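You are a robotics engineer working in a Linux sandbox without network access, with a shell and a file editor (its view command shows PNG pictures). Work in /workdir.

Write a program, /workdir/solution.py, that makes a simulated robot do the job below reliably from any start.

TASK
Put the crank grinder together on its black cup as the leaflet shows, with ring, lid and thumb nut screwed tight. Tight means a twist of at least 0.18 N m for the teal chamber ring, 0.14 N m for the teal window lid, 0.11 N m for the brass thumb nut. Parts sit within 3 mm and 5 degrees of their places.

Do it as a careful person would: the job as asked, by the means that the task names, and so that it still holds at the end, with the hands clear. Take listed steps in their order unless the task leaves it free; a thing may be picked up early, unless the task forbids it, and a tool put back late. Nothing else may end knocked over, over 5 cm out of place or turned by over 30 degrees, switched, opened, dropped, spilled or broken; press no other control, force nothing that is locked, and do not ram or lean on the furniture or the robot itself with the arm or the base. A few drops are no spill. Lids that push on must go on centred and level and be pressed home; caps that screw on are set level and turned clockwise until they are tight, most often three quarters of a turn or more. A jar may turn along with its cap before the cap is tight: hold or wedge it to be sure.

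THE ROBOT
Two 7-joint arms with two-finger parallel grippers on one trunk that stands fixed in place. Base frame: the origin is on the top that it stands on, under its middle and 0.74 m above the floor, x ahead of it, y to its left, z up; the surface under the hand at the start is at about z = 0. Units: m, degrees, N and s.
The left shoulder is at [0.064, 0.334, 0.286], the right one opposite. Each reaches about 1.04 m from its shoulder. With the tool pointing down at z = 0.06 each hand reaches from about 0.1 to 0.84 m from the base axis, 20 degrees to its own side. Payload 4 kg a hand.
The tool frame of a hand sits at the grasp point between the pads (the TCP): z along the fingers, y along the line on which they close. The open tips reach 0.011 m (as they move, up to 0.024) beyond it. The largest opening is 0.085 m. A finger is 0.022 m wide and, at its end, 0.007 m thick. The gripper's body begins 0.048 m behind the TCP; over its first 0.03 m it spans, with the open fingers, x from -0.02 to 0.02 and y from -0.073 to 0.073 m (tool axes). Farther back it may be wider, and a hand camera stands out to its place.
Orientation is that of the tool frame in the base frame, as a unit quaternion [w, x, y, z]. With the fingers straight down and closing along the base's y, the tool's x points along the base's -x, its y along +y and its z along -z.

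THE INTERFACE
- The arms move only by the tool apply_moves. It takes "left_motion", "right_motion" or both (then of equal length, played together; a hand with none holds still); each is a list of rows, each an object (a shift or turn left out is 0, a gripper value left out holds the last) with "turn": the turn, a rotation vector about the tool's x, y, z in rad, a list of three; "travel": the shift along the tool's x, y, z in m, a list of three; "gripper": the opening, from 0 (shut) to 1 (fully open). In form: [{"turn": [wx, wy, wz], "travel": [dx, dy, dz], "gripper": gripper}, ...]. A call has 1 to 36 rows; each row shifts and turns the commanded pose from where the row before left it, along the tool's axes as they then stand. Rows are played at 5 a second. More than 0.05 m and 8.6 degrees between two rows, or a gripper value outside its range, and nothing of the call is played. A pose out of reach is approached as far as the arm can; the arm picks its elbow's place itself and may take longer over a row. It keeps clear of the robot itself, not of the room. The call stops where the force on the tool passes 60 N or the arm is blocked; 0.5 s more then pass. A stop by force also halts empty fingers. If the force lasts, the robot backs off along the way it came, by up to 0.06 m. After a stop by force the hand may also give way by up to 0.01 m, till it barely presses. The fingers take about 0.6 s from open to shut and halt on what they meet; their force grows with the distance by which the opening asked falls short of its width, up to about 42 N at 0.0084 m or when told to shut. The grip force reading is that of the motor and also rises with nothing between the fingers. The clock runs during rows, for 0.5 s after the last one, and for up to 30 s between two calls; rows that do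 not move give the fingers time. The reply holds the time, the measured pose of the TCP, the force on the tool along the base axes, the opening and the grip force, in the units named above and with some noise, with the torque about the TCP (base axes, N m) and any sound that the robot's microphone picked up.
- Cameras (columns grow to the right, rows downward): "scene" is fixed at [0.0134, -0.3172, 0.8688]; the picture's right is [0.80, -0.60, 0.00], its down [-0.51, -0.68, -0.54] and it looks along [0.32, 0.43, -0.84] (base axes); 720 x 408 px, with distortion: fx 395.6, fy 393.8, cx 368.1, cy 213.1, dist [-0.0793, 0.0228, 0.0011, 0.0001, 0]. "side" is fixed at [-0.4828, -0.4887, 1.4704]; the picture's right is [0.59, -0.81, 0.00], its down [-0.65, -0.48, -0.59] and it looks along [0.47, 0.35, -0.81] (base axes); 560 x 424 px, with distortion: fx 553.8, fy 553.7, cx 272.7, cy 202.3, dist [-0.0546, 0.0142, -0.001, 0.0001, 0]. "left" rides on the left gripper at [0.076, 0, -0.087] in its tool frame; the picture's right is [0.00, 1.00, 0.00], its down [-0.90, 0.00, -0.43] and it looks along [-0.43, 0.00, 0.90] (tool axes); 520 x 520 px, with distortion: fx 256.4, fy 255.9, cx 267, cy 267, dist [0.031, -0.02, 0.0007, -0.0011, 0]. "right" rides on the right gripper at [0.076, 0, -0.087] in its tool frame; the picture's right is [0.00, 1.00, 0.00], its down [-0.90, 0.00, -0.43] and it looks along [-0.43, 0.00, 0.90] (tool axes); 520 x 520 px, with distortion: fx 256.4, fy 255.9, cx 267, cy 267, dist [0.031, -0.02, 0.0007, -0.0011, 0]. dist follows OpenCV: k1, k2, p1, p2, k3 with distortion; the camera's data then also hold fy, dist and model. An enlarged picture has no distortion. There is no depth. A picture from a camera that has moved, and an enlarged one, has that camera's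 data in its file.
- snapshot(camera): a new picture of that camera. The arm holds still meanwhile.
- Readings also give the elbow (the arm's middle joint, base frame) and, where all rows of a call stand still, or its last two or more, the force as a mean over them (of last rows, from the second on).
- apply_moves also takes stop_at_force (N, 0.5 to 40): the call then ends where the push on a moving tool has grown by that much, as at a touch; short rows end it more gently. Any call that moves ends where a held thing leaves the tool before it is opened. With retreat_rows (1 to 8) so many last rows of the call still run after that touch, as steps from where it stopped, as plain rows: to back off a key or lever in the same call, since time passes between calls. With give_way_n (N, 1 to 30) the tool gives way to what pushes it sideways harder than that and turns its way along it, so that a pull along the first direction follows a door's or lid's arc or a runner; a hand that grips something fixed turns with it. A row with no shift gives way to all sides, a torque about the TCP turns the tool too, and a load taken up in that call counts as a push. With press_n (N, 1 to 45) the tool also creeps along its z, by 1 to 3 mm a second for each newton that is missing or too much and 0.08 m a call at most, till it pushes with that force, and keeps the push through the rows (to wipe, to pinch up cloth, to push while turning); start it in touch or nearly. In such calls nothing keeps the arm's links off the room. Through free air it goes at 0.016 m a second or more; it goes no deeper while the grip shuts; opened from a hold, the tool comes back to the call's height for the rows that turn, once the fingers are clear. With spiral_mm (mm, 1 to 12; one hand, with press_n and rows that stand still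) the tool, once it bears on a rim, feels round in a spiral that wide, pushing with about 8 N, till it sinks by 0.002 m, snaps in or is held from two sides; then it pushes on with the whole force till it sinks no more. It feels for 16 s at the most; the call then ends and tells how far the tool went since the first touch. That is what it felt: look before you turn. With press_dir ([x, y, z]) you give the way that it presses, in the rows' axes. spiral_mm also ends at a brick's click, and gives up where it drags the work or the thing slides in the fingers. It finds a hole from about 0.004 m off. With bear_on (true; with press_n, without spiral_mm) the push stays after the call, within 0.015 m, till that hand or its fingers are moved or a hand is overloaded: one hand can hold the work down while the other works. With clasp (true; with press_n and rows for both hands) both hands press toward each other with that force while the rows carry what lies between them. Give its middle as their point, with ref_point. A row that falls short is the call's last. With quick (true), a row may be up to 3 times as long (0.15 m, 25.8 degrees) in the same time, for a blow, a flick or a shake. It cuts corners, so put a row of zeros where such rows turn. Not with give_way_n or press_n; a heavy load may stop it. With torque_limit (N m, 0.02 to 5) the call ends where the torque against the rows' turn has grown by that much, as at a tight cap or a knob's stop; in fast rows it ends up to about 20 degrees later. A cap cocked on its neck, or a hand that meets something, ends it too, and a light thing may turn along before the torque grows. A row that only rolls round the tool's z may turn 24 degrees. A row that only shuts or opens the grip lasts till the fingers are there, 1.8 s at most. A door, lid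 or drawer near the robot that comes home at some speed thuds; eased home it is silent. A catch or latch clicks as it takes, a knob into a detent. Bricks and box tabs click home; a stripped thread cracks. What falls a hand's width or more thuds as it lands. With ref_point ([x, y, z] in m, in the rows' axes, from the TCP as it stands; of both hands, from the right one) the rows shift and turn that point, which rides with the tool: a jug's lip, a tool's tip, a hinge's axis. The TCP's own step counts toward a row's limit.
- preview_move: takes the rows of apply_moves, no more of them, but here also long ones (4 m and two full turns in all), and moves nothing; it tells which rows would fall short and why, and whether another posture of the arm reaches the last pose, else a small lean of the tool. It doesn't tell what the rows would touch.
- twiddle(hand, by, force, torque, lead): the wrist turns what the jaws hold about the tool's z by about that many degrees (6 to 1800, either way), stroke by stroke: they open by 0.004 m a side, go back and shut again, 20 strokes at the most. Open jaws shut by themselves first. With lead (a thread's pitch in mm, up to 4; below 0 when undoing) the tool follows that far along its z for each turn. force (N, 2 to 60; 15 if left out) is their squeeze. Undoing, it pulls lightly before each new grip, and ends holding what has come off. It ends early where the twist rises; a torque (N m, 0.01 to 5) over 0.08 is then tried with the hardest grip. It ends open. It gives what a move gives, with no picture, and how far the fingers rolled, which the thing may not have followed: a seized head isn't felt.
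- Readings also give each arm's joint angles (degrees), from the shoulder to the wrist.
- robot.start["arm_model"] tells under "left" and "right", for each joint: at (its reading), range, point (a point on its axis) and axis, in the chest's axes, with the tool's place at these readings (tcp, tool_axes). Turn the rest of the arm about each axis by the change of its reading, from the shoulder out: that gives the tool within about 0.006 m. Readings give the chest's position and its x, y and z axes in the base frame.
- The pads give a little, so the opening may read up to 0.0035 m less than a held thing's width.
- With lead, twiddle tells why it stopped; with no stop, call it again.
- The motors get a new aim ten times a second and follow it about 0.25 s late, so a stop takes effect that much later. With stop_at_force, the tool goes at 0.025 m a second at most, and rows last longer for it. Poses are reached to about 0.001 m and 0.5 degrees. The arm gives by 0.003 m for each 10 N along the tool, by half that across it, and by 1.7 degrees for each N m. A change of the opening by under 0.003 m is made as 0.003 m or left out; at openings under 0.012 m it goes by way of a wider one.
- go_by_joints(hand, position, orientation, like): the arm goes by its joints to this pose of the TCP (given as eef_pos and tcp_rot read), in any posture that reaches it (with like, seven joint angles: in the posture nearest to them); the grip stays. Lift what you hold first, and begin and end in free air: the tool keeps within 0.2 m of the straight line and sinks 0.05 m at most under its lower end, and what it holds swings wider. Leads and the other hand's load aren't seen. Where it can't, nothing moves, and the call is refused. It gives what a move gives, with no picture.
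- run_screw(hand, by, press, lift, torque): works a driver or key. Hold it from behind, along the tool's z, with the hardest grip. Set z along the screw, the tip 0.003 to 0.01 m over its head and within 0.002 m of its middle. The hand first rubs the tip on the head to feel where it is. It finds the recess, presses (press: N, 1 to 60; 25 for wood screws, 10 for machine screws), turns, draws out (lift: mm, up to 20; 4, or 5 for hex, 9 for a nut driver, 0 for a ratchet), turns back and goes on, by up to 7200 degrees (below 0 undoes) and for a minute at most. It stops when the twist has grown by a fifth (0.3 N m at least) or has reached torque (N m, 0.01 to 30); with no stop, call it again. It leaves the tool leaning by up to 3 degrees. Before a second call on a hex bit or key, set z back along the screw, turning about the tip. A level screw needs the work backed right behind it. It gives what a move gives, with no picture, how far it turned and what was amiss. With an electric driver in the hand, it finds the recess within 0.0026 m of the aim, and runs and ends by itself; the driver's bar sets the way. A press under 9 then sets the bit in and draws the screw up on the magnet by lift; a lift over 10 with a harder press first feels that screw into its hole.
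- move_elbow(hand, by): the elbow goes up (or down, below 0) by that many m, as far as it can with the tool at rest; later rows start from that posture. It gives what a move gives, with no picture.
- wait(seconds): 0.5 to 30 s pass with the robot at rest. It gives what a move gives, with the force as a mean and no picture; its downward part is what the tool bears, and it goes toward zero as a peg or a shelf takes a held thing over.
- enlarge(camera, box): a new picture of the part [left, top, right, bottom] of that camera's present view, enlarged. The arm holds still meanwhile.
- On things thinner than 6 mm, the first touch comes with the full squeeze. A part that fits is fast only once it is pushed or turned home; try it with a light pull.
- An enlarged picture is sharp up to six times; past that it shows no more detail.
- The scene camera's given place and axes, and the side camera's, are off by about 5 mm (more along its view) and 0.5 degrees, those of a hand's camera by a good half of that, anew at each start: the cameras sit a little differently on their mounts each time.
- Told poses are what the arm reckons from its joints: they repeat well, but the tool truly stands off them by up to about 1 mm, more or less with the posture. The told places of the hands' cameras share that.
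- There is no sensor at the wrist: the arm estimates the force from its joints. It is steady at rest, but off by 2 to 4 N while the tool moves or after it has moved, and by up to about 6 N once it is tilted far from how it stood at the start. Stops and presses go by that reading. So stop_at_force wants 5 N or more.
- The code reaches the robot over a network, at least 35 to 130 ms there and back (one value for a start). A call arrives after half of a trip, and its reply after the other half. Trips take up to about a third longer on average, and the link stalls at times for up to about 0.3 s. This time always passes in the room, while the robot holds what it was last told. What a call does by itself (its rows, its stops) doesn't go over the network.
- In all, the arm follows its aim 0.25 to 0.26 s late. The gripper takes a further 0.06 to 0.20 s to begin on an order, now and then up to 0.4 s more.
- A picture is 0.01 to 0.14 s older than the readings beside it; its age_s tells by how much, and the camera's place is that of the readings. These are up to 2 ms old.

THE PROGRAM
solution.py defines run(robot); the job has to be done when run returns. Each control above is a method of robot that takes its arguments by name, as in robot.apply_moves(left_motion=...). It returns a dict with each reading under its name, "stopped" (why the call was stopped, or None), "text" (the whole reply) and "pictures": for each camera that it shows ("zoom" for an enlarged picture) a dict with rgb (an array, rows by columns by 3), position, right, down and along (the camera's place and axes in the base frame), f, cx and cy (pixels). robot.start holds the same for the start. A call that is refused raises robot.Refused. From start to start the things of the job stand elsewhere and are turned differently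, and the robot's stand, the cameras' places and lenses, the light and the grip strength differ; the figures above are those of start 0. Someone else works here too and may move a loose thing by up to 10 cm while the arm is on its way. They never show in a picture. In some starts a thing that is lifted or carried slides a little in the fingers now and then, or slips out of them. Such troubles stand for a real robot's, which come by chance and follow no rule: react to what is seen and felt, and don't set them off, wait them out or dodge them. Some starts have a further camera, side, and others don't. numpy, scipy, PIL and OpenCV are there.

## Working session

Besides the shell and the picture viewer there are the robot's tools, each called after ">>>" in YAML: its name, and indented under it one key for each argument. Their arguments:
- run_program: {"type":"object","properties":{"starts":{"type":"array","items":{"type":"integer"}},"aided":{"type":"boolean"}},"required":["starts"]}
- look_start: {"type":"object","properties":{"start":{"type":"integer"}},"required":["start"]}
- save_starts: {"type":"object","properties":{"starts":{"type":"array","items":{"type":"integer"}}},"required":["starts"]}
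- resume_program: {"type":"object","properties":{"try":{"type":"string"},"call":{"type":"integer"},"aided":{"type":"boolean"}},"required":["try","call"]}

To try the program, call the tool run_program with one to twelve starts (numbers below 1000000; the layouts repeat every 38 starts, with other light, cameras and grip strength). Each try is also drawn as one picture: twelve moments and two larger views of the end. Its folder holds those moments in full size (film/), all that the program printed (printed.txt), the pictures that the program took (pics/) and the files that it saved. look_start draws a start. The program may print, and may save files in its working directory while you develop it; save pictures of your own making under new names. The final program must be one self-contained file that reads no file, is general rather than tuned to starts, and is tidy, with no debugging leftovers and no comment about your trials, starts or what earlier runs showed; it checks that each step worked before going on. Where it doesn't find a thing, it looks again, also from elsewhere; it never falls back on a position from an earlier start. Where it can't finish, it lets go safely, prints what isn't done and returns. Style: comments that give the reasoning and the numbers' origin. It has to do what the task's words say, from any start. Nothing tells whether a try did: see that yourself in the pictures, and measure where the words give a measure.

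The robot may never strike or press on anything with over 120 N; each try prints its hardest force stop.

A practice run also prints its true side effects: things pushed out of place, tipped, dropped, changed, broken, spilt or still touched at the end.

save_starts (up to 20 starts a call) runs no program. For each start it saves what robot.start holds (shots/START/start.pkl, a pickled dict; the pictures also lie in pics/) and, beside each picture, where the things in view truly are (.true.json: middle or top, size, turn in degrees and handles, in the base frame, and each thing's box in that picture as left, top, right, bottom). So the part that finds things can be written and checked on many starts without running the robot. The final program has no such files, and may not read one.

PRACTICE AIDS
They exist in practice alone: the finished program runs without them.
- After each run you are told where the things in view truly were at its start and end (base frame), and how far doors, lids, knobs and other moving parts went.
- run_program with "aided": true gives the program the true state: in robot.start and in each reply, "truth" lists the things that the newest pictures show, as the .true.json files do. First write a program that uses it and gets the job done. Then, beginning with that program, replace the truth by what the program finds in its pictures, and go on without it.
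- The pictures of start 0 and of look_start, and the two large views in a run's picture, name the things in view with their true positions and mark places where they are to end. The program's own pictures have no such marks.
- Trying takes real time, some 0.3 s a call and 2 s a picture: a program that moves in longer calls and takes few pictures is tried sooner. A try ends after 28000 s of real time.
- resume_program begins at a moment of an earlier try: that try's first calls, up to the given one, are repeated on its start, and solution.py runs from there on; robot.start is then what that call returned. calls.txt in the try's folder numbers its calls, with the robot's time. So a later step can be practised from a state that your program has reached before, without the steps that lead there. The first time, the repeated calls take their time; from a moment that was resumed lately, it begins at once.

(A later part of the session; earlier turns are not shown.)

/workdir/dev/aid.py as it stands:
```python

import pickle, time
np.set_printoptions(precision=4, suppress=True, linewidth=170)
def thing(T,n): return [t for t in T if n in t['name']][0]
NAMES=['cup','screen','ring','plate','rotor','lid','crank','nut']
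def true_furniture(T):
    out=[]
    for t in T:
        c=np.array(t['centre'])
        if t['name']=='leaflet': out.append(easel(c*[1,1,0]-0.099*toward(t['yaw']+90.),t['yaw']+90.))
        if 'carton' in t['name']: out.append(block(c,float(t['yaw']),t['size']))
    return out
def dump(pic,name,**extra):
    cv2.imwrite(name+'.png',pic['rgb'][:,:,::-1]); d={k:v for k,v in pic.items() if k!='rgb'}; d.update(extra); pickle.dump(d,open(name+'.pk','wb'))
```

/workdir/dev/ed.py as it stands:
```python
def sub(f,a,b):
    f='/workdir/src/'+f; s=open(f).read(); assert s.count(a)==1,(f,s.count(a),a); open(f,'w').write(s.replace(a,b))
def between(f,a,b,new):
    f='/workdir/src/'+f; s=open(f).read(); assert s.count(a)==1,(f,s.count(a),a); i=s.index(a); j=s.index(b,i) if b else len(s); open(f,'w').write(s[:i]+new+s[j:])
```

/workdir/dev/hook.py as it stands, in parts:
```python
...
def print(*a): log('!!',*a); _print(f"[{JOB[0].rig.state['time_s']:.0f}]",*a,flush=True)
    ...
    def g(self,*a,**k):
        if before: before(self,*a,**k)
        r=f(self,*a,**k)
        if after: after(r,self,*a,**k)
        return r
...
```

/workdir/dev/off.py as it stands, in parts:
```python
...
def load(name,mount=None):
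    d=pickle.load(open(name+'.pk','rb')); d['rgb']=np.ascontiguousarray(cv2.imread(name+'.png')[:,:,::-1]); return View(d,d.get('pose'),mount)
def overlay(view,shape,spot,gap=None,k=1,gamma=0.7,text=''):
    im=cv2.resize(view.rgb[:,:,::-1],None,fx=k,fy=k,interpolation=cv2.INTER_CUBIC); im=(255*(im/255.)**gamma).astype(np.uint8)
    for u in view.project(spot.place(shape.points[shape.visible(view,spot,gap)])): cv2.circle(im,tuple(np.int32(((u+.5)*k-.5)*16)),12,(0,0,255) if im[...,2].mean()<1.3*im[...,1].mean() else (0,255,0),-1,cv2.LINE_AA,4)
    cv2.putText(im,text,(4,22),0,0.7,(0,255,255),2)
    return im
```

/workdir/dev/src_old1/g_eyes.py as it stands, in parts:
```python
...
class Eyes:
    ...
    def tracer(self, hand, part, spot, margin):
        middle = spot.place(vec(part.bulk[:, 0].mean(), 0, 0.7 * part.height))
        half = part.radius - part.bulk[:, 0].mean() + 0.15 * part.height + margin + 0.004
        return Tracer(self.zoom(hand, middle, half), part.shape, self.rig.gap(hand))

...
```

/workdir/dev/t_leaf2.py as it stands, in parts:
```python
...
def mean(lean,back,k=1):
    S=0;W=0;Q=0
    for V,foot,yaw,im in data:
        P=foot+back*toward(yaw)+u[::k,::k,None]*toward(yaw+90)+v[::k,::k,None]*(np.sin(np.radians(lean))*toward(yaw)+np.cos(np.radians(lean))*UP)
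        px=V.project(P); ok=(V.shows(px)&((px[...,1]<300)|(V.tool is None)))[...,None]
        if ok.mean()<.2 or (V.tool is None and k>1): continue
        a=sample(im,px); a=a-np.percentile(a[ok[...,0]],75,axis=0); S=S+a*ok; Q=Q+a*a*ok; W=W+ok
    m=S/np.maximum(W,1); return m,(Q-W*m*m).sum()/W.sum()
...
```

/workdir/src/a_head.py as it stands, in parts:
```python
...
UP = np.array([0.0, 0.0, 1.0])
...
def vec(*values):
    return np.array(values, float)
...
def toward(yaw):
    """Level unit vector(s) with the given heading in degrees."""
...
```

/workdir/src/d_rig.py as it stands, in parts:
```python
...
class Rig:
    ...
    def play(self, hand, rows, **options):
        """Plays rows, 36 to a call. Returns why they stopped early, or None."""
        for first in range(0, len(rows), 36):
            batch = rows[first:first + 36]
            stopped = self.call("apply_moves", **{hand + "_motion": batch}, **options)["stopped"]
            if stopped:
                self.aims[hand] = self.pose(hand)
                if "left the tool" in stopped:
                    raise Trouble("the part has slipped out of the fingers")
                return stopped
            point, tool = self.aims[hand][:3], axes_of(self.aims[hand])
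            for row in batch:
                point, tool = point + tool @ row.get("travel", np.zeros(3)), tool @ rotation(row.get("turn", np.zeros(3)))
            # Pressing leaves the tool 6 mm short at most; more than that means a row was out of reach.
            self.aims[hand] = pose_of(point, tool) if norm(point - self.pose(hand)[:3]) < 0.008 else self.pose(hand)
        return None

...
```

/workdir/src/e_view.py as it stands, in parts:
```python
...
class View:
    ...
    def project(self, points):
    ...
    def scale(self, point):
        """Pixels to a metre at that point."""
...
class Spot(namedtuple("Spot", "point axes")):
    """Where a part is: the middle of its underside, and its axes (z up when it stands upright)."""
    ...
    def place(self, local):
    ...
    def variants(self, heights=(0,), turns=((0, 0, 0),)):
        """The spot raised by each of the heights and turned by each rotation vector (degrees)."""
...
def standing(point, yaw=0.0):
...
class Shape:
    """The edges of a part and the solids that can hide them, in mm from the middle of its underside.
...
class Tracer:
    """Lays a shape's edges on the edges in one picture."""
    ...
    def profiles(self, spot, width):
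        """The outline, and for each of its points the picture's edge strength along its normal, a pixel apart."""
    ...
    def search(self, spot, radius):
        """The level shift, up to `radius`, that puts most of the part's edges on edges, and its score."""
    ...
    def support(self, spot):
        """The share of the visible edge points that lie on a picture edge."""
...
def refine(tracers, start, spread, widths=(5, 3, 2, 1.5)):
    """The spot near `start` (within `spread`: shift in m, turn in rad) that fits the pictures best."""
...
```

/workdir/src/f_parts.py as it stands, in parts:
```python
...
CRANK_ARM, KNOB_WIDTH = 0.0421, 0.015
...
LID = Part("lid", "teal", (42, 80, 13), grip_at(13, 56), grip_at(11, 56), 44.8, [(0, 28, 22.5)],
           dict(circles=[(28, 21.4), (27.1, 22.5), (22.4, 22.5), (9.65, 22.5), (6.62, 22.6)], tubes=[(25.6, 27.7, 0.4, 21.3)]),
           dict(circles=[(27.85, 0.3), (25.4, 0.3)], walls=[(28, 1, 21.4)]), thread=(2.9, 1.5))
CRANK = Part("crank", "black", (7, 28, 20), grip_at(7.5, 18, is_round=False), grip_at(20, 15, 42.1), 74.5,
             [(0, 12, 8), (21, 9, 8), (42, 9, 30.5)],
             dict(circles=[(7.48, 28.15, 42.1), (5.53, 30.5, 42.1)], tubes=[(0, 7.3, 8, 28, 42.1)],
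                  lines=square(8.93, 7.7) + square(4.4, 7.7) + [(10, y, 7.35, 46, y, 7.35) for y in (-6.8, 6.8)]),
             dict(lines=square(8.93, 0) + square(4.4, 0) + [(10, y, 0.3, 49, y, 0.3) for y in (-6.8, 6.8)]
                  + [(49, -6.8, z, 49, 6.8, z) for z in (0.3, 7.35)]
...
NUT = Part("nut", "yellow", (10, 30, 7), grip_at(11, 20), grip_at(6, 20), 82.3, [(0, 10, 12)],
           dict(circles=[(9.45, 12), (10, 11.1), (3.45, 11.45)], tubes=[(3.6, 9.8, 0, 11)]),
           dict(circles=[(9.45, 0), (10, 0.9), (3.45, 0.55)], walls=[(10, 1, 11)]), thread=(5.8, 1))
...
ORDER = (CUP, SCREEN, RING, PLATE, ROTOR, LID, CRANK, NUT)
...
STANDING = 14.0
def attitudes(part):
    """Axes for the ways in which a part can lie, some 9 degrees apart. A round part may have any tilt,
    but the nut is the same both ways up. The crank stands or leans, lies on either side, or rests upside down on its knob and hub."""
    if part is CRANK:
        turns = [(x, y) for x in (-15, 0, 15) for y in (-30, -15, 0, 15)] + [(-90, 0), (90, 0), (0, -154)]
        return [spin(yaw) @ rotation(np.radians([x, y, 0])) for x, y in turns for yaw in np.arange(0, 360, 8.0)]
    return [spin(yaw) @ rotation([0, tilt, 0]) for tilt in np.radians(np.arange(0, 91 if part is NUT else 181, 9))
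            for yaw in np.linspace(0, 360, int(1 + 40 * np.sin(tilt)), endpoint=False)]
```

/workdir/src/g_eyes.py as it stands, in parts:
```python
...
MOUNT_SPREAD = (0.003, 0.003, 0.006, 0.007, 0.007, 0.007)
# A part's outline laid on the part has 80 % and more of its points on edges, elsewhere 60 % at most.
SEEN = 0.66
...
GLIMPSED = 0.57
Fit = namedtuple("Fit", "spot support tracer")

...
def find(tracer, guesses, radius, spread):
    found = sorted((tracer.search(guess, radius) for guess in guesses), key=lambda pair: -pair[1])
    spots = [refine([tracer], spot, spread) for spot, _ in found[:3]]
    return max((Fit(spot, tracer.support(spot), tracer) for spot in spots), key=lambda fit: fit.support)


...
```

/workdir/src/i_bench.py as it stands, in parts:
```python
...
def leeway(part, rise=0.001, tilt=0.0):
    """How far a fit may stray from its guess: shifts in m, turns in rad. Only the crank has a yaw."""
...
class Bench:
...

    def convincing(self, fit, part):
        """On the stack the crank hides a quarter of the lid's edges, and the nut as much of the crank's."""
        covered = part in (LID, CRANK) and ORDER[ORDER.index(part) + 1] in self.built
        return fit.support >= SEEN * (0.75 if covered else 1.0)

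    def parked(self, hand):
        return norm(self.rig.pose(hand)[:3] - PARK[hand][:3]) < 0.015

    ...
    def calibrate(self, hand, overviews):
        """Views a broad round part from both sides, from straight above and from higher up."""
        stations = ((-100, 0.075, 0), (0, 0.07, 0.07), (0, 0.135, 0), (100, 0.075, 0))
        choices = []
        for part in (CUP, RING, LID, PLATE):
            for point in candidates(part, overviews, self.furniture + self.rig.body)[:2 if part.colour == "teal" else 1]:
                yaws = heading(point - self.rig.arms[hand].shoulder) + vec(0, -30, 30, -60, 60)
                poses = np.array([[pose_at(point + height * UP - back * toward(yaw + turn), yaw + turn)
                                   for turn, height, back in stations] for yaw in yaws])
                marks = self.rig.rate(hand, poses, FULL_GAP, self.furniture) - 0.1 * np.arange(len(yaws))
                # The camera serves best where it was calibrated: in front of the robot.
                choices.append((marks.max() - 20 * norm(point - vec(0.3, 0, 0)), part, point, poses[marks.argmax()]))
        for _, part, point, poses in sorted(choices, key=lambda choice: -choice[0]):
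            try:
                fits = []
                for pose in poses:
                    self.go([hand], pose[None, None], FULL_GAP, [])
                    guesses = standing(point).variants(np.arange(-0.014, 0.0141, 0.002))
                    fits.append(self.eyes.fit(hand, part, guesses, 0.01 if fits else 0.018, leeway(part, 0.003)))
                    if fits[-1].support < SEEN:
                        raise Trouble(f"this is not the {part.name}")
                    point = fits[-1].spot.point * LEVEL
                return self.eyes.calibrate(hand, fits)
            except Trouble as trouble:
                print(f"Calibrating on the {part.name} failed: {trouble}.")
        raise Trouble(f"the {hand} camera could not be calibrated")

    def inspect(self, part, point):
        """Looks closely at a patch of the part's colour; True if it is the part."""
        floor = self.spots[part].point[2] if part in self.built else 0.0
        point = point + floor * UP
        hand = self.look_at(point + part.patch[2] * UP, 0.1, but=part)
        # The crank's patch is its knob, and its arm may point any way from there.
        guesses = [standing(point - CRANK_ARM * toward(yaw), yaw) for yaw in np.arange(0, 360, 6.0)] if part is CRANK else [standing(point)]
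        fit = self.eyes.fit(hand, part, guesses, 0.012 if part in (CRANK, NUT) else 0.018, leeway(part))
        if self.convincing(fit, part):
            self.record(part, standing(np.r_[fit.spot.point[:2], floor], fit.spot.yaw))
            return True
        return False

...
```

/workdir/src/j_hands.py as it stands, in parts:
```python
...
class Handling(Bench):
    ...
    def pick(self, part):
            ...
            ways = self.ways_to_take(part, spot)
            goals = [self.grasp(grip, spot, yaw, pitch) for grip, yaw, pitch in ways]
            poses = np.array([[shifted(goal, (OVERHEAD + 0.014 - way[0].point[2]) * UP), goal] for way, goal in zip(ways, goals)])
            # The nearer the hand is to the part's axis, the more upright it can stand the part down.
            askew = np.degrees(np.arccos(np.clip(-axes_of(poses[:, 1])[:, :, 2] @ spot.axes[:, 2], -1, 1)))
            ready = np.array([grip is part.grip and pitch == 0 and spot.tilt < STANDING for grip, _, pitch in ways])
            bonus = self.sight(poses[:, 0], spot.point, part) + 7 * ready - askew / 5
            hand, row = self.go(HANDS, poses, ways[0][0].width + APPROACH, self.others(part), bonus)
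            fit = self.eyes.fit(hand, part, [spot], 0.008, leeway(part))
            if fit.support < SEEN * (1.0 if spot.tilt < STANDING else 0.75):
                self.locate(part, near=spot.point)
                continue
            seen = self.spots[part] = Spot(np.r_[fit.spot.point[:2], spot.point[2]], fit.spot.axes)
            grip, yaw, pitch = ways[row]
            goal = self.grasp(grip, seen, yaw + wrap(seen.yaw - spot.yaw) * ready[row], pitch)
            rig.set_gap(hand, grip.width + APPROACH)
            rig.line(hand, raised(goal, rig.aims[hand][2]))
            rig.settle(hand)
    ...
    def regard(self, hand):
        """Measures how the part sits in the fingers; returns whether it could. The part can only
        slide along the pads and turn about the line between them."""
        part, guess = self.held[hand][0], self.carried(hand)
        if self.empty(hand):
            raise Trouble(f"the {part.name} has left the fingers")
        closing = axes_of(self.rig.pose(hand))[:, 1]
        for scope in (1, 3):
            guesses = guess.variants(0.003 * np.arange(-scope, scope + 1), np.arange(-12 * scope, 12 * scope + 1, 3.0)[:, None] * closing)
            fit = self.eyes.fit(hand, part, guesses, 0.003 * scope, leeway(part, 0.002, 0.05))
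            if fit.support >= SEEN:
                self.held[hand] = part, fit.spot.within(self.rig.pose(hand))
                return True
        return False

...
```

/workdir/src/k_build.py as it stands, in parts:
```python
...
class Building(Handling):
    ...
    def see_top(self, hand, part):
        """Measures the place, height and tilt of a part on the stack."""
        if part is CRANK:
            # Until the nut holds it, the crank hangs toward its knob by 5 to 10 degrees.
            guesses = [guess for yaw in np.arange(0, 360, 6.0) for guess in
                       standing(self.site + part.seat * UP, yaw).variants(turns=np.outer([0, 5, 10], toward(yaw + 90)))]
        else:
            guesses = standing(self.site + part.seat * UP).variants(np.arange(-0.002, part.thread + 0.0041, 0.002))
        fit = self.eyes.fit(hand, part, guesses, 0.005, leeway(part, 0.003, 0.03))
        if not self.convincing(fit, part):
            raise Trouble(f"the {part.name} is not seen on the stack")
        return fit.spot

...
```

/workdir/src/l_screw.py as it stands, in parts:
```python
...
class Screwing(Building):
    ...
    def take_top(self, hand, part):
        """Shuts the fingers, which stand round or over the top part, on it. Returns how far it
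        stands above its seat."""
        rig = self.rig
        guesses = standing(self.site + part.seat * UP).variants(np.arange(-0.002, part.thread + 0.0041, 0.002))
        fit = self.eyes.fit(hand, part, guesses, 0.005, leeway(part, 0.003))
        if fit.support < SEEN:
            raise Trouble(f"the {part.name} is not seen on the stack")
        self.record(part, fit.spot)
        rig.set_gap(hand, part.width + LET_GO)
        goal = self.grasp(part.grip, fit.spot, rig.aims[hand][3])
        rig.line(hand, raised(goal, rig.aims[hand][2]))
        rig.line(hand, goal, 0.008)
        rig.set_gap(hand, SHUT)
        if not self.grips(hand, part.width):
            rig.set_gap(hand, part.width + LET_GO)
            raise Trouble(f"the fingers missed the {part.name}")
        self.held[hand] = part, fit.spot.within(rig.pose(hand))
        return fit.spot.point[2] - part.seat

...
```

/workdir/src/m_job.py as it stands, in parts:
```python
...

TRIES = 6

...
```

View /tmp/m.png

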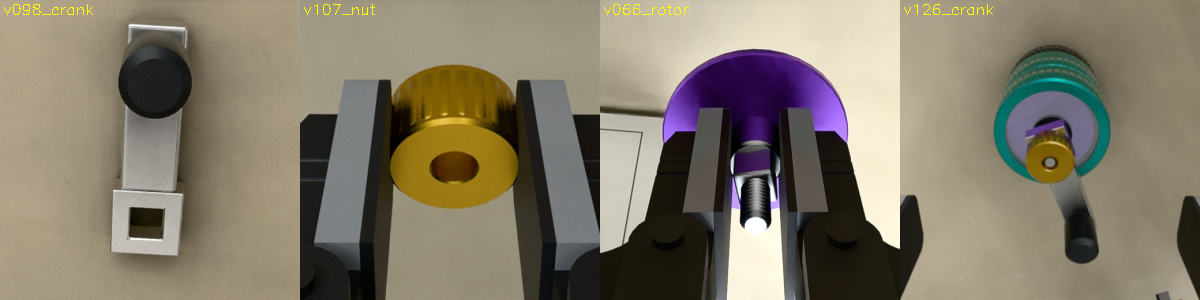

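```bash
cd /workdir && cat src/e_view.py | sed -n '1,235p'; cat dev/off.py | head -30
```

```text
# ---------------------------------------------------------------- pictures and outlines

class View:
    """A picture with its camera. For a hand camera, `tool` is the hand's pose and `mount` the
    camera's error on it: a shift (m) and a turn (rad), both in the tool's axes."""

    def __init__(self, picture, tool=None, mount=None):
        self.picture, self.tool = picture, tool
        self.rgb = np.asarray(picture["rgb"])
        self.size = vec(*self.rgb.shape[1::-1])
        self.focal = vec(picture["f"], picture.get("fy", picture["f"]))
        self.middle = vec(picture["cx"], picture["cy"])
        self.dist = picture.get("dist")
        self.remount(np.zeros(6) if mount is None else mount)

    def remount(self, mount):
        tool = np.eye(3) if self.tool is None else axes_of(self.tool)
        self.origin = self.picture["position"] + tool @ mount[:3]
        self.axes = rotation(tool @ mount[3:]) @ np.array([self.picture[k] for k in ("right", "down", "along")]).T

    def project(self, points):
        local = (points - self.origin) @ self.axes
        xy = local[..., :2] / np.maximum(local[..., 2:], 1e-3)
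        if self.dist is not None:
            k1, k2, p1, p2, k3 = self.dist
            x, y = xy[..., 0], xy[..., 1]
            # Beyond the picture's corners the lens polynomial would fold back into the picture.
            r2 = np.minimum(x * x + y * y, 2.5)
            xy = xy * (1 + r2 * (k1 + r2 * (k2 + r2 * k3)))[..., None] + np.stack(
                [2 * p1 * x * y + p2 * (r2 + 2 * x * x), p1 * (r2 + 2 * y * y) + 2 * p2 * x * y], -1)
        return xy * self.focal + self.middle

    def shows(self, pixels, border=0):
        return ((pixels >= border) & (pixels <= self.size - 1 - border)).all(-1)

    def scale(self, point):
        """Pixels to a metre at that point."""
        return self.focal[0] / ((point - self.origin) @ self.axes[:, 2])


def sample(image, pixels):
    return cv2.remap(image, pixels.astype(np.float32), None, cv2.INTER_LINEAR, borderMode=cv2.BORDER_REPLICATE)


class Spot(namedtuple("Spot", "point axes")):
    """Where a part is: the middle of its underside, and its axes (z up when it stands upright)."""

    def moved(self, change):
        return Spot(self.point + change[:3], rotation(change[3:]) @ self.axes)

    def place(self, local):
        return self.point + local @ self.axes.T

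    def within(self, pose):
        """The same spot in the frame of a tool pose."""
        tool = axes_of(pose)
        return Spot((self.point - pose[:3]) @ tool, tool.T @ self.axes)

    def carried(self, pose):
        """The reverse of `within`."""
        tool = axes_of(pose)
        return Spot(pose[:3] + tool @ self.point, tool @ self.axes)

    def variants(self, heights=(0,), turns=((0, 0, 0),)):
        """The spot raised by each of the heights and turned by each rotation vector (degrees)."""
        return [self.moved(np.r_[height * UP, np.radians(turn)]) for height in heights for turn in turns]

    def level(self, point, yaw):
        """For a spot in the tool frame: the tool pose that carries it upright to the point."""
        axis = DOWN @ self.axes[:, 2]
        hinge = np.cross(axis, UP)
        lean = hinge * np.arctan2(norm(hinge), axis[2]) / max(norm(hinge), 1e-12)
        return turned(np.r_[point - rotation(lean) @ DOWN @ self.point, 0.0, np.degrees(lean[:2])], point, yaw)

    @property
    def tilt(self):
        return np.degrees(np.arccos(np.clip(self.axes[2, 2], -1, 1)))

    @property
    def yaw(self):
        return heading(self.axes[:, 0])


def standing(point, yaw=0.0):
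    return Spot(np.array(point, float), spin(yaw))


class Shape:
    """The edges of a part and the solids that can hide them, in mm from the middle of its underside.
    circles: (radius, z[, x]); lines: (x, y, z, x, y, z); walls: (radius, low, high[, x]), which show
    an edge where the sight grazes them; tubes: (inner, outer, low, high[, x]); bars: middle and half size."""

    def __init__(self, circles=(), lines=(), walls=(), tubes=(), bars=()):
        edges = []
        for radius, z, *x in circles:
            around = np.linspace(0, 360, int(24 + 3 * radius), endpoint=False)
            edges.append(np.c_[radius * toward(around) + vec(sum(x), 0, z), toward(around + 90), 0 * toward(around)])
        straights = [(vec(*line[:3]), vec(*line[3:]), vec(0, 0, 0), 1.5) for line in lines]
        straights += [(radius * out + vec(sum(x), 0, low), radius * out + vec(sum(x), 0, high), out, 0.7)
                      for radius, low, high, *x in walls for out in toward(np.arange(0, 360, 10.0))]
        for a, b, out, density in straights:
            points = np.linspace(a, b, int(3 + density * norm(b - a)))[1:-1]
            edges.append(np.c_[points, np.tile(np.r_[(b - a) / norm(b - a), out], (len(points), 1))])
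        points, self.tangents, self.outward = np.hsplit(np.concatenate(edges), 3)
        self.points = points * MM
        self.tubes = np.array([list(tube) + [0] * (5 - len(tube)) for tube in tubes]).reshape(-1, 5) * MM
        self.bars = np.array(bars).reshape(-1, 2, 3) * MM

    def visible(self, view, spot, gap=None):
        """The indices of the edge points that neither the part itself nor the fingers (at this gap) hide."""
        sight = (view.origin - spot.point) @ spot.axes - self.points
        grazed = np.abs((sight * self.outward).sum(1)) <= np.sin(np.radians(5)) * norm(sight[:, :2])
        index = np.flatnonzero(grazed & view.shows(view.project(spot.place(self.points)), 3))
        rays = self.points[index, None] + (sight / norm(sight)[:, None])[index, None] * np.arange(0.7, 56, 0.7)[:, None] * MM
        hidden = np.zeros(rays.shape[:2], bool)
        for inner, outer, low, high, x in self.tubes:
            square = (rays[..., 0] - x) ** 2 + rays[..., 1] ** 2
            hidden |= (square >= inner ** 2) & (square < outer ** 2) & (rays[..., 2] > low) & (rays[..., 2] < high)
        for middle, half in self.bars:
            hidden |= (np.abs(rays - middle) < half).all(-1)
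        if gap is not None:
            x, y, z = np.moveaxis((spot.place(rays) - view.tool[:3]) @ axes_of(view.tool), -1, 0)
            hidden |= (np.abs(x) < 0.012) & (np.abs(np.abs(y) - gap / 2 - 0.007) < 0.0077) & (z < reach(gap) + MM)
        return index[~hidden.any(1)]


class Tracer:
    """Lays a shape's edges on the edges in one picture."""

    def __init__(self, view, shape, gap=None):
        self.view, self.shape, self.gap = view, shape, gap
        # A logarithm makes the faint edges of black parts count like those of bright ones.
        self.image = cv2.GaussianBlur(np.log(view.rgb.astype(np.float32) + 20), (0, 0), 1.0)

    def outline(self, spot):
        """The visible edge points: their indices, pixels, and normals in the picture."""
        index = self.shape.visible(self.view, spot, self.gap)
        if len(index) < 12:
            raise Trouble("the part is out of the picture")
        points = self.shape.points[index]
        pixels = self.view.project(spot.place(points))
        along = self.view.project(spot.place(points + 0.1 * MM * self.shape.tangents[index])) - pixels
        return index, pixels, along[:, ::-1] * vec(1, -1) / norm(along)[:, None]

    def profiles(self, spot, width):
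        """The outline, and for each of its points the picture's edge strength along its normal, a pixel apart."""
        index, pixels, normals = self.outline(spot)
        across = pixels[:, None] + np.arange(-width - 1, width + 2)[:, None] * normals[:, None]
        values = sum(sample(self.image, across + k * normals[:, None, ::-1] * vec(-1, 1)) for k in (-2, 0, 2)) / 3
        return index, pixels, normals, norm(values[:, 2:] - values[:, :-2]) / 2

    def search(self, spot, radius):
        """The level shift, up to `radius`, that puts most of the part's edges on edges, and its score."""
        scale = self.view.scale(spot.point)
        width = int(radius * scale * 1.1) + 2
        index, pixels, normals, strength = self.profiles(spot, width)
        strength = np.minimum(strength, 0.12) ** 0.5
        steps = np.arange(-radius, radius, 1.5 / scale)
        grid = np.stack(np.meshgrid(steps, steps), -1).reshape(-1, 2)
        grid = grid[norm(grid) <= radius]
        points = spot.place(self.shape.points[index])
        slopes = np.array([((self.view.project(points + MM * axis) - pixels) * normals).sum(1) / MM for axis in np.eye(3)[:2]])
        columns = np.clip(np.rint(grid @ slopes).astype(int) + width, 0, 2 * width)
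        score = strength[np.arange(len(index)), columns].mean(1)
        return Spot(spot.point + np.r_[grid[score.argmax()], 0], spot.axes), score.max()

    def sweep(self, spots, radius):
        """A coarse search for many spots, in cells of 1 mm: for each its best score and the line
        of sight on which it then lies."""
        cell, span = self.view.scale(spots[0].point) * MM, int(radius / MM)
        image = cv2.GaussianBlur(self.image, (0, 0), 0.3 * cell)
        dy, dx = np.gradient(image, axis=(0, 1))
        edges = np.array([np.minimum(norm(dx * x + dy * y) * cell, 0.25) for x, y, _ in toward(np.arange(0, 180, 22.5))])
        # Texture has edges of all directions: only what one direction has over the others counts.
        edges = np.sqrt(np.maximum(edges - 0.7 * edges.mean(0), 0))
        edges = np.array([cv2.resize(cv2.GaussianBlur(edge, (0, 0), 0.6 * cell), None, fx=1 / cell, fy=1 / cell) for edge in edges])
        windows = sliding_window_view(np.pad(edges, ((0, 0), (span, span + 2), (span, span + 2))), (2 * span + 1,) * 2, (1, 2))
        scores, sights = [], []
        for spot in spots:
            _, pixels, normals = self.outline(spot)
            columns, rows = (pixels / cell).astype(int).T
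            score = windows[np.rint(heading(normals) / 22.5).astype(int) % 8, rows, columns].mean(0)
            shift = (vec(*np.unravel_index(score.argmax(), score.shape))[::-1] - span) * cell
            scores.append(score.max())
            sights.append(self.view.axes @ np.r_[(self.view.project(spot.point) + shift - self.view.middle) / self.view.focal, 1])
        return np.array(scores), np.array(sights) / norm(np.array(sights))[:, None]

    def match(self, spot, width):
        """Pairs each edge point with the strongest picture edge near it, to a part of a pixel."""
        index, pixels, normals, strength = self.profiles(spot, int(2 * width) + 1)
        left, mid, right = strength[:, :-2], strength[:, 1:-1], strength[:, 2:]
        offsets = np.arange(mid.shape[1]) - mid.shape[1] // 2
        peaks = np.where((mid > left) & (mid >= right) & (mid > 0.012), mid ** 0.5, 0) * np.exp(-0.5 * (offsets / width) ** 2)
        pick = np.arange(len(index)), peaks.argmax(1)
        found = peaks[pick] > 0
        a, b, c = left[pick][found], mid[pick][found], right[pick][found]
        offset = offsets[pick[1]][found] + 0.5 * (a - c) / (a - 2 * b + c)
        self.seen, self.index, self.normals = len(index), index[found], normals[found]
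        self.targets = pixels[found] + offset[:, None] * self.normals
        self.weights = np.minimum(b / 0.05, 1.0) ** 0.5

    def misses(self, spot):
        return ((self.view.project(spot.place(self.shape.points[self.index])) - self.targets) * self.normals).sum(1)

    def support(self, spot):
        """The share of the visible edge points that lie on a picture edge."""
        self.match(spot, 1.5)
        return (self.weights * (np.abs(self.misses(spot)) < 1.3)).sum() / self.seen


def solve(residuals, spread):
    """Robust least squares for a change whose entries are expected within `spread` (0: fixed)."""
    spread = np.array(spread, float)
    free = np.eye(len(spread))[spread > 0] * spread
    x = np.zeros(len(free))
    # The first round takes all points alike; later ones discount those that lie far off.
    for scale in (30.0, 2.0, 1.0, 1.0, 1.0):
        misses = residuals(x @ free)
        jac = np.array([residuals((x + 0.01 * unit) @ free) - misses for unit in np.eye(len(x))]).T / 0.01
        # Edge points err in runs, not one by one: ten of them count as one good to half a pixel.
        weights = 0.4 / (1 + (misses / scale) ** 2)
        x = x - np.linalg.solve(jac.T @ (weights[:, None] * jac) + np.eye(len(x)), jac.T @ (weights * misses) + x)
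    return x @ free


def refine(tracers, start, spread, widths=(5, 3, 2, 1.5)):
    """The spot near `start` (within `spread`: shift in m, turn in rad) that fits the pictures best."""
    spot = start
    for width in widths:
        for tracer in tracers:
            tracer.match(spot, width)
        spot = start.moved(solve(lambda change: np.concatenate([t.weights * t.misses(start.moved(change)) for t in tracers]), spread))
    return spot
import glob,sys,os,pickle,json,time
for f in sorted(glob.glob('/workdir/src/[a-y]_*.py')): exec(compile(open(f).read(),f,'exec'))
exec(open('/workdir/dev/aid.py').read())
sys.path.insert(0,'/workdir/dev'); from mont import mont
def load(name,mount=None):
    d=pickle.load(open(name+'.pk','rb')); d['rgb']=np.ascontiguousarray(cv2.imread(name+'.png')[:,:,::-1]); return View(d,d.get('pose'),mount)
def overlay(view,shape,spot,gap=None,k=1,gamma=0.7,text=''):
    im=cv2.resize(view.rgb[:,:,::-1],None,fx=k,fy=k,interpolation=cv2.INTER_CUBIC); im=(255*(im/255.)**gamma).astype(np.uint8)
    for u in view.project(spot.place(shape.points[shape.visible(view,spot,gap)])): cv2.circle(im,tuple(np.int32(((u+.5)*k-.5)*16)),12,(0,0,255) if im[...,2].mean()<1.3*im[...,1].mean() else (0,255,0),-1,cv2.LINE_AA,4)
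    cv2.putText(im,text,(4,22),0,0.7,(0,255,255),2)
    return im
```

```bash
cd /workdir && cat > dev/show.py <<'EOF'
exec(open('/workdir/dev/off.py').read())
P={p.name:p for p in ORDER}; ims=[]
for n in sys.argv[1:]:
    n='/workdir/runs/'+n; n=glob.glob(n+'*.pk')[0][:-3]; d=pickle.load(open(n+'.pk','rb')); v=load(n,d['mount']); p=P[d['part']]
    im=overlay(v,p.shape,Spot(*d['spot']),d['gap'],text=n.split('start')[1]); ims.append(cv2.resize(im,(400,400),interpolation=cv2.INTER_AREA))
cv2.imwrite('/tmp/m.png',np.hstack(ims))
EOF
python3 dev/show.py 037_start0/v026 037_start16/v025 037_start29/v107
```

```text
(no output)
```

View /tmp/m.png

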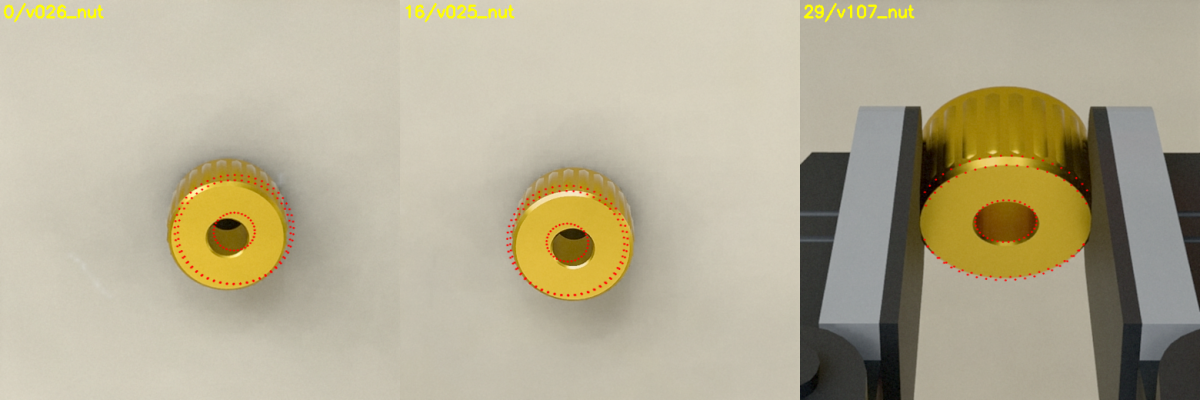

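```bash
cd /workdir && python3 - <<'EOF'
import sys; sys.path.insert(0,'dev')
from ed import *
sub('g_eyes.py','''    spots = [refine([tracer], spot, spread) for spot, _ in found[:3]]
''','''    # The search treats edges as straight, so on a small part a long shift needs a second, short one.
    spots = [refine([tracer], tracer.search(spot, 0.003)[0], spread) for spot, _ in found[:3]]
''')
sub('i_bench.py','''        guesses = [standing(point - CRANK_ARM * toward(yaw), yaw) for yaw in np.arange(0, 360, 6.0)] if part is CRANK else [standing(point)]
        fit = self.eyes.fit(hand, part, guesses, 0.012 if part in (CRANK, NUT) else 0.018, leeway(part))
''','''        if part is CRANK:
            guesses = [standing(point - CRANK_ARM * toward(yaw), yaw) for yaw in np.arange(0, 360, 4.0)]
        else:
            guesses = [standing(point + by) for by in np.vstack([0 * UP, 0.008 * toward(np.arange(0, 360, 60))])]
        fit = self.eyes.fit(hand, part, guesses, 0.012, leeway(part))
''')
sub('i_bench.py','0.01 if fits else 0.018, leeway(part, 0.003)','0.018, leeway(part, 0.003)')
sub('j_hands.py','''            fit = self.eyes.fit(hand, part, [spot], 0.008, leeway(part))
''','''            turns = np.outer([0, -3, 3, -6, 6] if part is CRANK else [0], UP)
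            fit = self.eyes.fit(hand, part, spot.variants(turns=turns), 0.008, leeway(part))
''')
sub('m_job.py','TRIES = 6','TRIES = 10')
EOF
cat > dev/refit.py <<'EOF'
exec(open('/workdir/dev/off.py').read())
P={p.name:p for p in ORDER}; R={}
for f in sorted(glob.glob(sys.argv[1]+'/v*.pk')):
    d=pickle.load(open(f,'rb'))
    if 'part' not in d or d['mount'] is None: continue
    p=P[d['part']]; v=load(f[:-3],d['mount']); G=[Spot(*g) for g in d['guesses']]
    shape=p.shape if min(g.tilt for g in G)<40 else p.whole; t=Tracer(v,shape,d['gap']); old=t.support(Spot(*d['spot'])); fit=find(t,G,*d['args'])
    R.setdefault(p.name,[]).append((old,fit.support))
    if abs(old-fit.support)>.06: print(f.split('start')[1][:-3],f'{old:.2f}->{fit.support:.2f}',end='; ')
print()
for k,v in R.items(): print(k,len(v),np.mean(v,0).round(3),end=' ')
EOF
export OMP_NUM_THREADS=1; python3 dev/refit.py 'runs/037_start[01]*' & python3 dev/refit.py 'runs/037_start[2-9]*'; wait
```

```text
0/v026_nut 0.28->0.90; 0/v027_nut 0.35->0.43; 0/v061_rotor 0.76->0.85; 16/v025_nut 0.27->0.90; 16/v028_nut 0.30->0.39; 16/v077_rotor 0.91->0.83; 
cup 14 [0.903 0.904] screen 25 [0.947 0.947] ring 38 [0.846 0.847] plate 16 [0.92  0.921] rotor 17 [0.887 0.887] lid 54 [0.826 0.826] crank 31 [0.764 0.766] nut 62 [0.793 0.812] 29/v026_nut 0.18->0.82; 29/v037_nut 0.46->0.39; 39/v056_rotor 0.86->0.77; 39/v095_crank 0.61->0.67; 
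cup 21 [0.892 0.892] screen 31 [0.887 0.887] ring 68 [0.801 0.802] plate 27 [0.91 0.91] rotor 38 [0.86  0.857] lid 76 [0.834 0.833] crank 42 [0.792 0.791] nut 100 [0.85  0.856] 
```

```bash
cd /workdir && python3 - <<'EOF'
import sys; sys.path.insert(0,'dev')
from ed import *
sub('g_eyes.py','''    spots = [refine([tracer], tracer.search(spot, 0.003)[0], spread) for spot, _ in found[:3]]
''','''    spots = [refine([tracer], start, spread) for spot, _ in found[:3] for start in (spot, tracer.search(spot, 0.003)[0])]
''')
between('g_eyes.py','''# A part's outline laid on the part''','''Fit = namedtuple''','''# The share of an outline's points that must lie on edges. The right part gives some 80 %, a wrong
# one up to 50 %. To tell a part it takes the first; to confirm one where it is expected, or to tell
# one by all its edges in three views, the second; the third where other parts hide some of it.
SEEN, GLIMPSED, HALF_HIDDEN = 0.66, 0.57, 0.5
''')
between('i_bench.py','''    def convincing(self, fit, part):''','''    def parked(self, hand):''','''    def convincing(self, fit, part, share=GLIMPSED):
        """On the stack the crank hides a quarter of the lid's edges, and the nut as much of the crank's."""
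        covered = part in (LID, CRANK) and ORDER[ORDER.index(part) + 1] in self.built
        return fit.support >= (HALF_HIDDEN if covered else share)

''')
sub('i_bench.py','if self.convincing(fit, part):','if self.convincing(fit, part, SEEN):')
sub('j_hands.py','if fit.support < SEEN * (1.0 if spot.tilt < STANDING else 0.75):','if fit.support < (GLIMPSED if spot.tilt < STANDING else HALF_HIDDEN):')
sub('j_hands.py','''        for scope in (1, 3):''','''        for scope, share in ((1, SEEN), (3, GLIMPSED)):''')
sub('j_hands.py','''            if fit.support >= SEEN:
                self.held''','''            if fit.support >= share:
                self.held''')
sub('l_screw.py','if fit.support < SEEN:','if not self.convincing(fit, part):')
EOF
grep -n "SEEN\|GLIMPSED\|HALF_HID" src/*.py | cut -c1-120; for n in 2 16 29 65; do echo "== $n"; grep -E "!! At|lying|# put_aside|# pick|lowered.*tilt [1-9][0-9]" runs/037_start$n/log.txt | sed -E 's/ cpu [0-9]+ true//; s/at \[[^]]*\]//' | cut -c1-90 | awk '/!! At/{p=1} p' | tr '\n' ';' | sed -E "s/# //g; s/\['//g; s/'\]//g; s/\([^)]*\)//g; s/the part has slipped out of the fingers/SLIP/g" | cut -c1-1300; echo; done
```

```text
src/g_eyes.py:10:SEEN, GLIMPSED, HALF_HIDDEN = 0.66, 0.57, 0.5
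src/g_eyes.py:59:        if min(tracer.support(spot) for tracer, spot in zip(tracers, spots)) < SEEN:
src/i_bench.py:63:    def convincing(self, fit, part, share=GLIMPSED):
src/i_bench.py:66:        return fit.support >= (HALF_HIDDEN if covered else share)
src/i_bench.py:175:                    if fits[-1].support < SEEN:
src/i_bench.py:194:        if self.convincing(fit, part, SEEN):
src/i_bench.py:206:        if support >= GLIMPSED:
src/i_bench.py:209:        return support >= GLIMPSED
src/j_hands.py:53:            if fit.support < (GLIMPSED if spot.tilt < STANDING else HALF_HIDDEN):
src/j_hands.py:102:        for scope, share in ((1, SEEN), (3, GLIMPSED)):
== 2
[207] !! At the cup: SLIP.;[248]  lying x028_cup su 0.88  tilt 0 cupy163t0z0.0;[248] pick cup;[289] pick screen;[306] put_aside right;[308] !! At the screen: SLIP.;[344]  lying x035_screen su 0.87  tilt 1 screeny65t0z0.0;[362] pick screen;[385]  lying x040_screen su 0.86  tilt 0 screeny64t0z0.0;[431] pick ring;[627] pick plate;[653] pick rotor;[672] !! At the rotor: SLIP.;[700]  lying x064_rotor su 0.79  tilt 121 rotory6t122z-0.018;[700] pick rotor;[718] put_aside left;[726]   lowered [-0.8 -0.6 -0.9] tilt 64 F [-3.1, -0.3, 2.3];[743]  lying x069_rotor su 0.83  tilt 0 rotory-178t0z0.0;[743] pick rotor;[778] pick lid;[979] pick crank;[995] !! At the crank: SLIP.;[1024]  lying x088_crank su 0.88  tilt 0 cranky15t0z0.0;[1055] pick crank;[1065] !! At the crank: SLIP.;[1092]  lying x093_crank su 0.86  tilt 0 cranky17t0z0.0;[1122] pick crank;[1159] pick nut;

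== 16
[316] !! At the screen: the screen does not go on.;[319] put_aside right;[358]  lying x050_screen su 0.89  tilt 2 screeny169t0z0.0;[381] pick screen;[413] pick ring;[636] pick plate;[664] pick rotor;[690] pick lid;[712] put_aside right;[725] pick lid;[947] pick crank;[960] put_aside left;[962] !! At the crank: SLIP.;[990]  lying x099_crank su 0.78  tilt 89 cranky152t90z-0.002;[1022] pick crank;[1033] !! At the crank: SLIP.;[1067]  lying x104_crank su 0.85  tilt 90 cranky168t90z-0.002;[1099] pick crank;[1111] put_aside left;[1123]   lowered [-0.5  0.2 -2. ] tilt 14 F [-1.6, -0.3, 0.8];[1147]  lying x112_crank su 0.43  tilt 4 cranky119t0z0.0;[1185]  lying x113_crank su 0.92  tilt 0 cranky119t0z0.0;[1185] pick crank;[1241] pick nut;[1254] !! At the nut: SLIP.;[1298]  lying x120_nut su 0.58  tilt 90 nuty-30t90z-0.002;[1308] pick nut;[1324] put_aside left;[1339]   lowered [0.9 0.2 3.2] tilt 18 F [-1.7, 0.2, 0.8];[1363]  lying x127_nut su 0.72  tilt 0 nuty-74t180z0.0;[1363] pick nut;

== 29
[529] !! At the plate: SLIP.;[554]  lying x064_plate su 0.91  tilt 0 platey-170t0z0.0;[570] pick plate;[594] pick rotor;[618] pick lid;[634] !! At the lid: SLIP.;[664]  lying x077_lid su 0.83  tilt 0 lidy1t0z0.0;[681] pick lid;[885] pick crank;[898] !! At the crank: SLIP.;[924]  lying x095_crank su 0.83  tilt 1 cranky2t0z0.0;[958] pick crank;[979]  lying x100_crank su 0.84  tilt 0 cranky2t0z0.0;[1030] pick nut;[1046] put_aside right;[1065] pick nut;

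== 65
[446] !! At the plate: SLIP.;[476]  lying x047_plate su 0.92  tilt 1 platey-156t0z0.0;[498] pick plate;[526] pick rotor;[538] put_aside right;[556] pick rotor;[585] pick lid;[778] pick crank;[790] put_aside left;[795] !! At the crank: SLIP.;[829]  lying x076_crank su 0.84  tilt 1 cranky-4t0z0.0;[861] pick crank;[888] pick nut;[900] put_aside left;[902] !! At the nut: SLIP.;[930]  lying x086_nut su 0.83  tilt 0 nuty-173t0z0.0;[942] pick nut;
```

```bash
cd /workdir && grep -E "_nut " runs/037_start16/log.txt | cut -c1-100 | awk '{print $3,$6,$NF}' | tr '\n' ';' | cut -c1-600; echo; cat > /tmp/t.py <<'EOF'
exec(open('/workdir/dev/off.py').read())
ims=[]
for f in sorted(glob.glob('/workdir/runs/037_start16/v*_nut.pk')):
    d=pickle.load(open(f,'rb')); n=int(f.split('/v')[1][:3])
    if n not in map(int,sys.argv[1:]): continue
    v=load(f[:-3],d['mount']); s=Spot(*d['spot']); c=v.project(s.place(vec(0,0,.006))); r=v.scale(s.point)*.0155
    M=np.array([[r/160,0,c[0]-r],[0,r/160,c[1]-r]]); im=cv2.warpAffine(v.rgb[:,:,::-1].copy(),M,(320,320),flags=cv2.INTER_CUBIC|cv2.WARP_INVERSE_MAP)
    cv2.putText(im,f"{n} tilt {d['truth']['nut']['tilt']}",(4,20),0,.6,(0,0,255),2); ims.append(im)
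cv2.imwrite('/tmp/m.png',np.hstack(ims))
EOF
python3 /tmp/t.py 118 128 130 131
```

```text
v025_nut 0.27 t0;v026_nut 0.32 t0;v027_nut 0.25 t0;v028_nut 0.30 t0;v037_nut 0.92 t0;v118_nut 0.93 t0;x120_nut at 0.01);v123_nut 0.54 t90;v124_nut 0.68 t90;v125_nut 0.78 t162;x127_nut at 0.006)y-74;v128_nut 0.86 t180;v130_nut 0.79 t180;v131_nut 0.79 t180;v132_nut 0.80 t180;v133_nut 0.78 t180;v134_nut 0.76 t180;v135_nut 0.79 t180;v136_nut 0.80 t180;v137_nut 0.81 t180;v138_nut 0.82 t180;tighten_nut 860 860;v143_nut 0.72 t180;v146_nut 0.70 t180;v149_nut 0.78 t180;v150_nut 0.80 t180;v151_nut 0.75 t180;v152_nut 0.72 t180;
```

View /tmp/m.png

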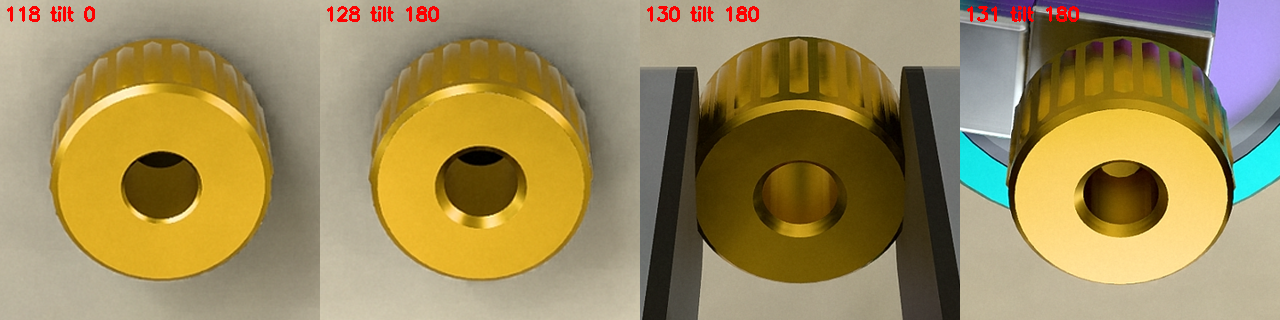

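```bash
cd /workdir && cat dev/t_ly.py | head -30; cat > /tmp/t.py <<'EOF'
exec(open('/workdir/dev/off.py').read())
R=np.arange(2.9,4.8,.1); print('r  ',*[f'{r:3.1f}' for r in R])
for tilt in (0,180):
  for z in (12,11.6,11.2):
    A=[]
    for f in sorted(glob.glob('/workdir/runs/037_start16/v*_nut.pk'))+sorted(glob.glob('/workdir/runs/037_start2/v*_nut.pk')):
        d=pickle.load(open(f,'rb'))
        if 'nut' not in d['truth'] or abs(d['truth']['nut']['tilt']-tilt)>3: continue
        v=load(f[:-3],d['mount']); s=Spot(*d['spot']); s=refine([Tracer(v,Shape(circles=[(9.45,12)]),d['gap'])],s,(.001,.001,0,0,0,0),(3,2,1.5))
        if Tracer(v,NUT.shape,d['gap']).support(s)<.7: continue
        A.append([np.minimum(Tracer(v,Shape(circles=[(r,z)])).profiles(s,0)[3],.1).mean() for r in R])
    print(tilt,z,len(A),*[f'{a*1000:3.0f}' for a in np.mean(A,0)])
EOF
python3 /tmp/t.py
```

```text
exec(open('/workdir/dev/ly.py').read())
rng=np.random.default_rng(3); half=int(sys.argv[1])
for name in list(CASES)[half::2]:
    s=f'{name[9:]} true {CASES[name][0]}:'
    for ks in ((0,1,2),(2,3,4)):
        part,V,point=case(name,ks); point=point+0.014*toward(rng.uniform(0,360)); fit=find_lying(part,V,point,STRAY); s+=f' {fit.support:.2f} t{fit.spot.tilt:.0f}'
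    for other in ORDER:
        if other is not part and other.colour==part.colour and other is not CUP:
            try: f=find_lying(other,V,point,STRAY); s+=f' | {other.name} {f.support:.2f} t{f.spot.tilt:.0f} z{(f.spot.place(other.whole.points)[:,2].min())*1000:.0f}'
            except Trouble as t: s+=f' | {other.name} {t}'
    print(s,flush=True)
r   2.9 3.0 3.1 3.2 3.3 3.4 3.5 3.6 3.7 3.8 3.9 4.0 4.1 4.2 4.3 4.4 4.5 4.6 4.7
0 12 22  60  64  70  73  79  82  92  95  94  89  59  36  18  10   7   6   6   6   6
0 11.6 22  38  43  62  86  94  96  97  93  84  75  58  42  28  16   9   7   6   6   6
0 11.2 22  44  52  62  74  80  88  88  79  69  60  50  40  36  32  27  19  12   8   6
180 12 15  67  61  57  52  48  45  52  53  48  51  54  77  93  95  89  63  19   9   6
180 11.6 15  55  62  68  73  69  65  63  56  50  50  54  60  71  73  64  51  41  30  20
180 11.2 15  39  43  50  78  91  94  88  65  53  53  49  49  45  36  35  37  37  38  35
```

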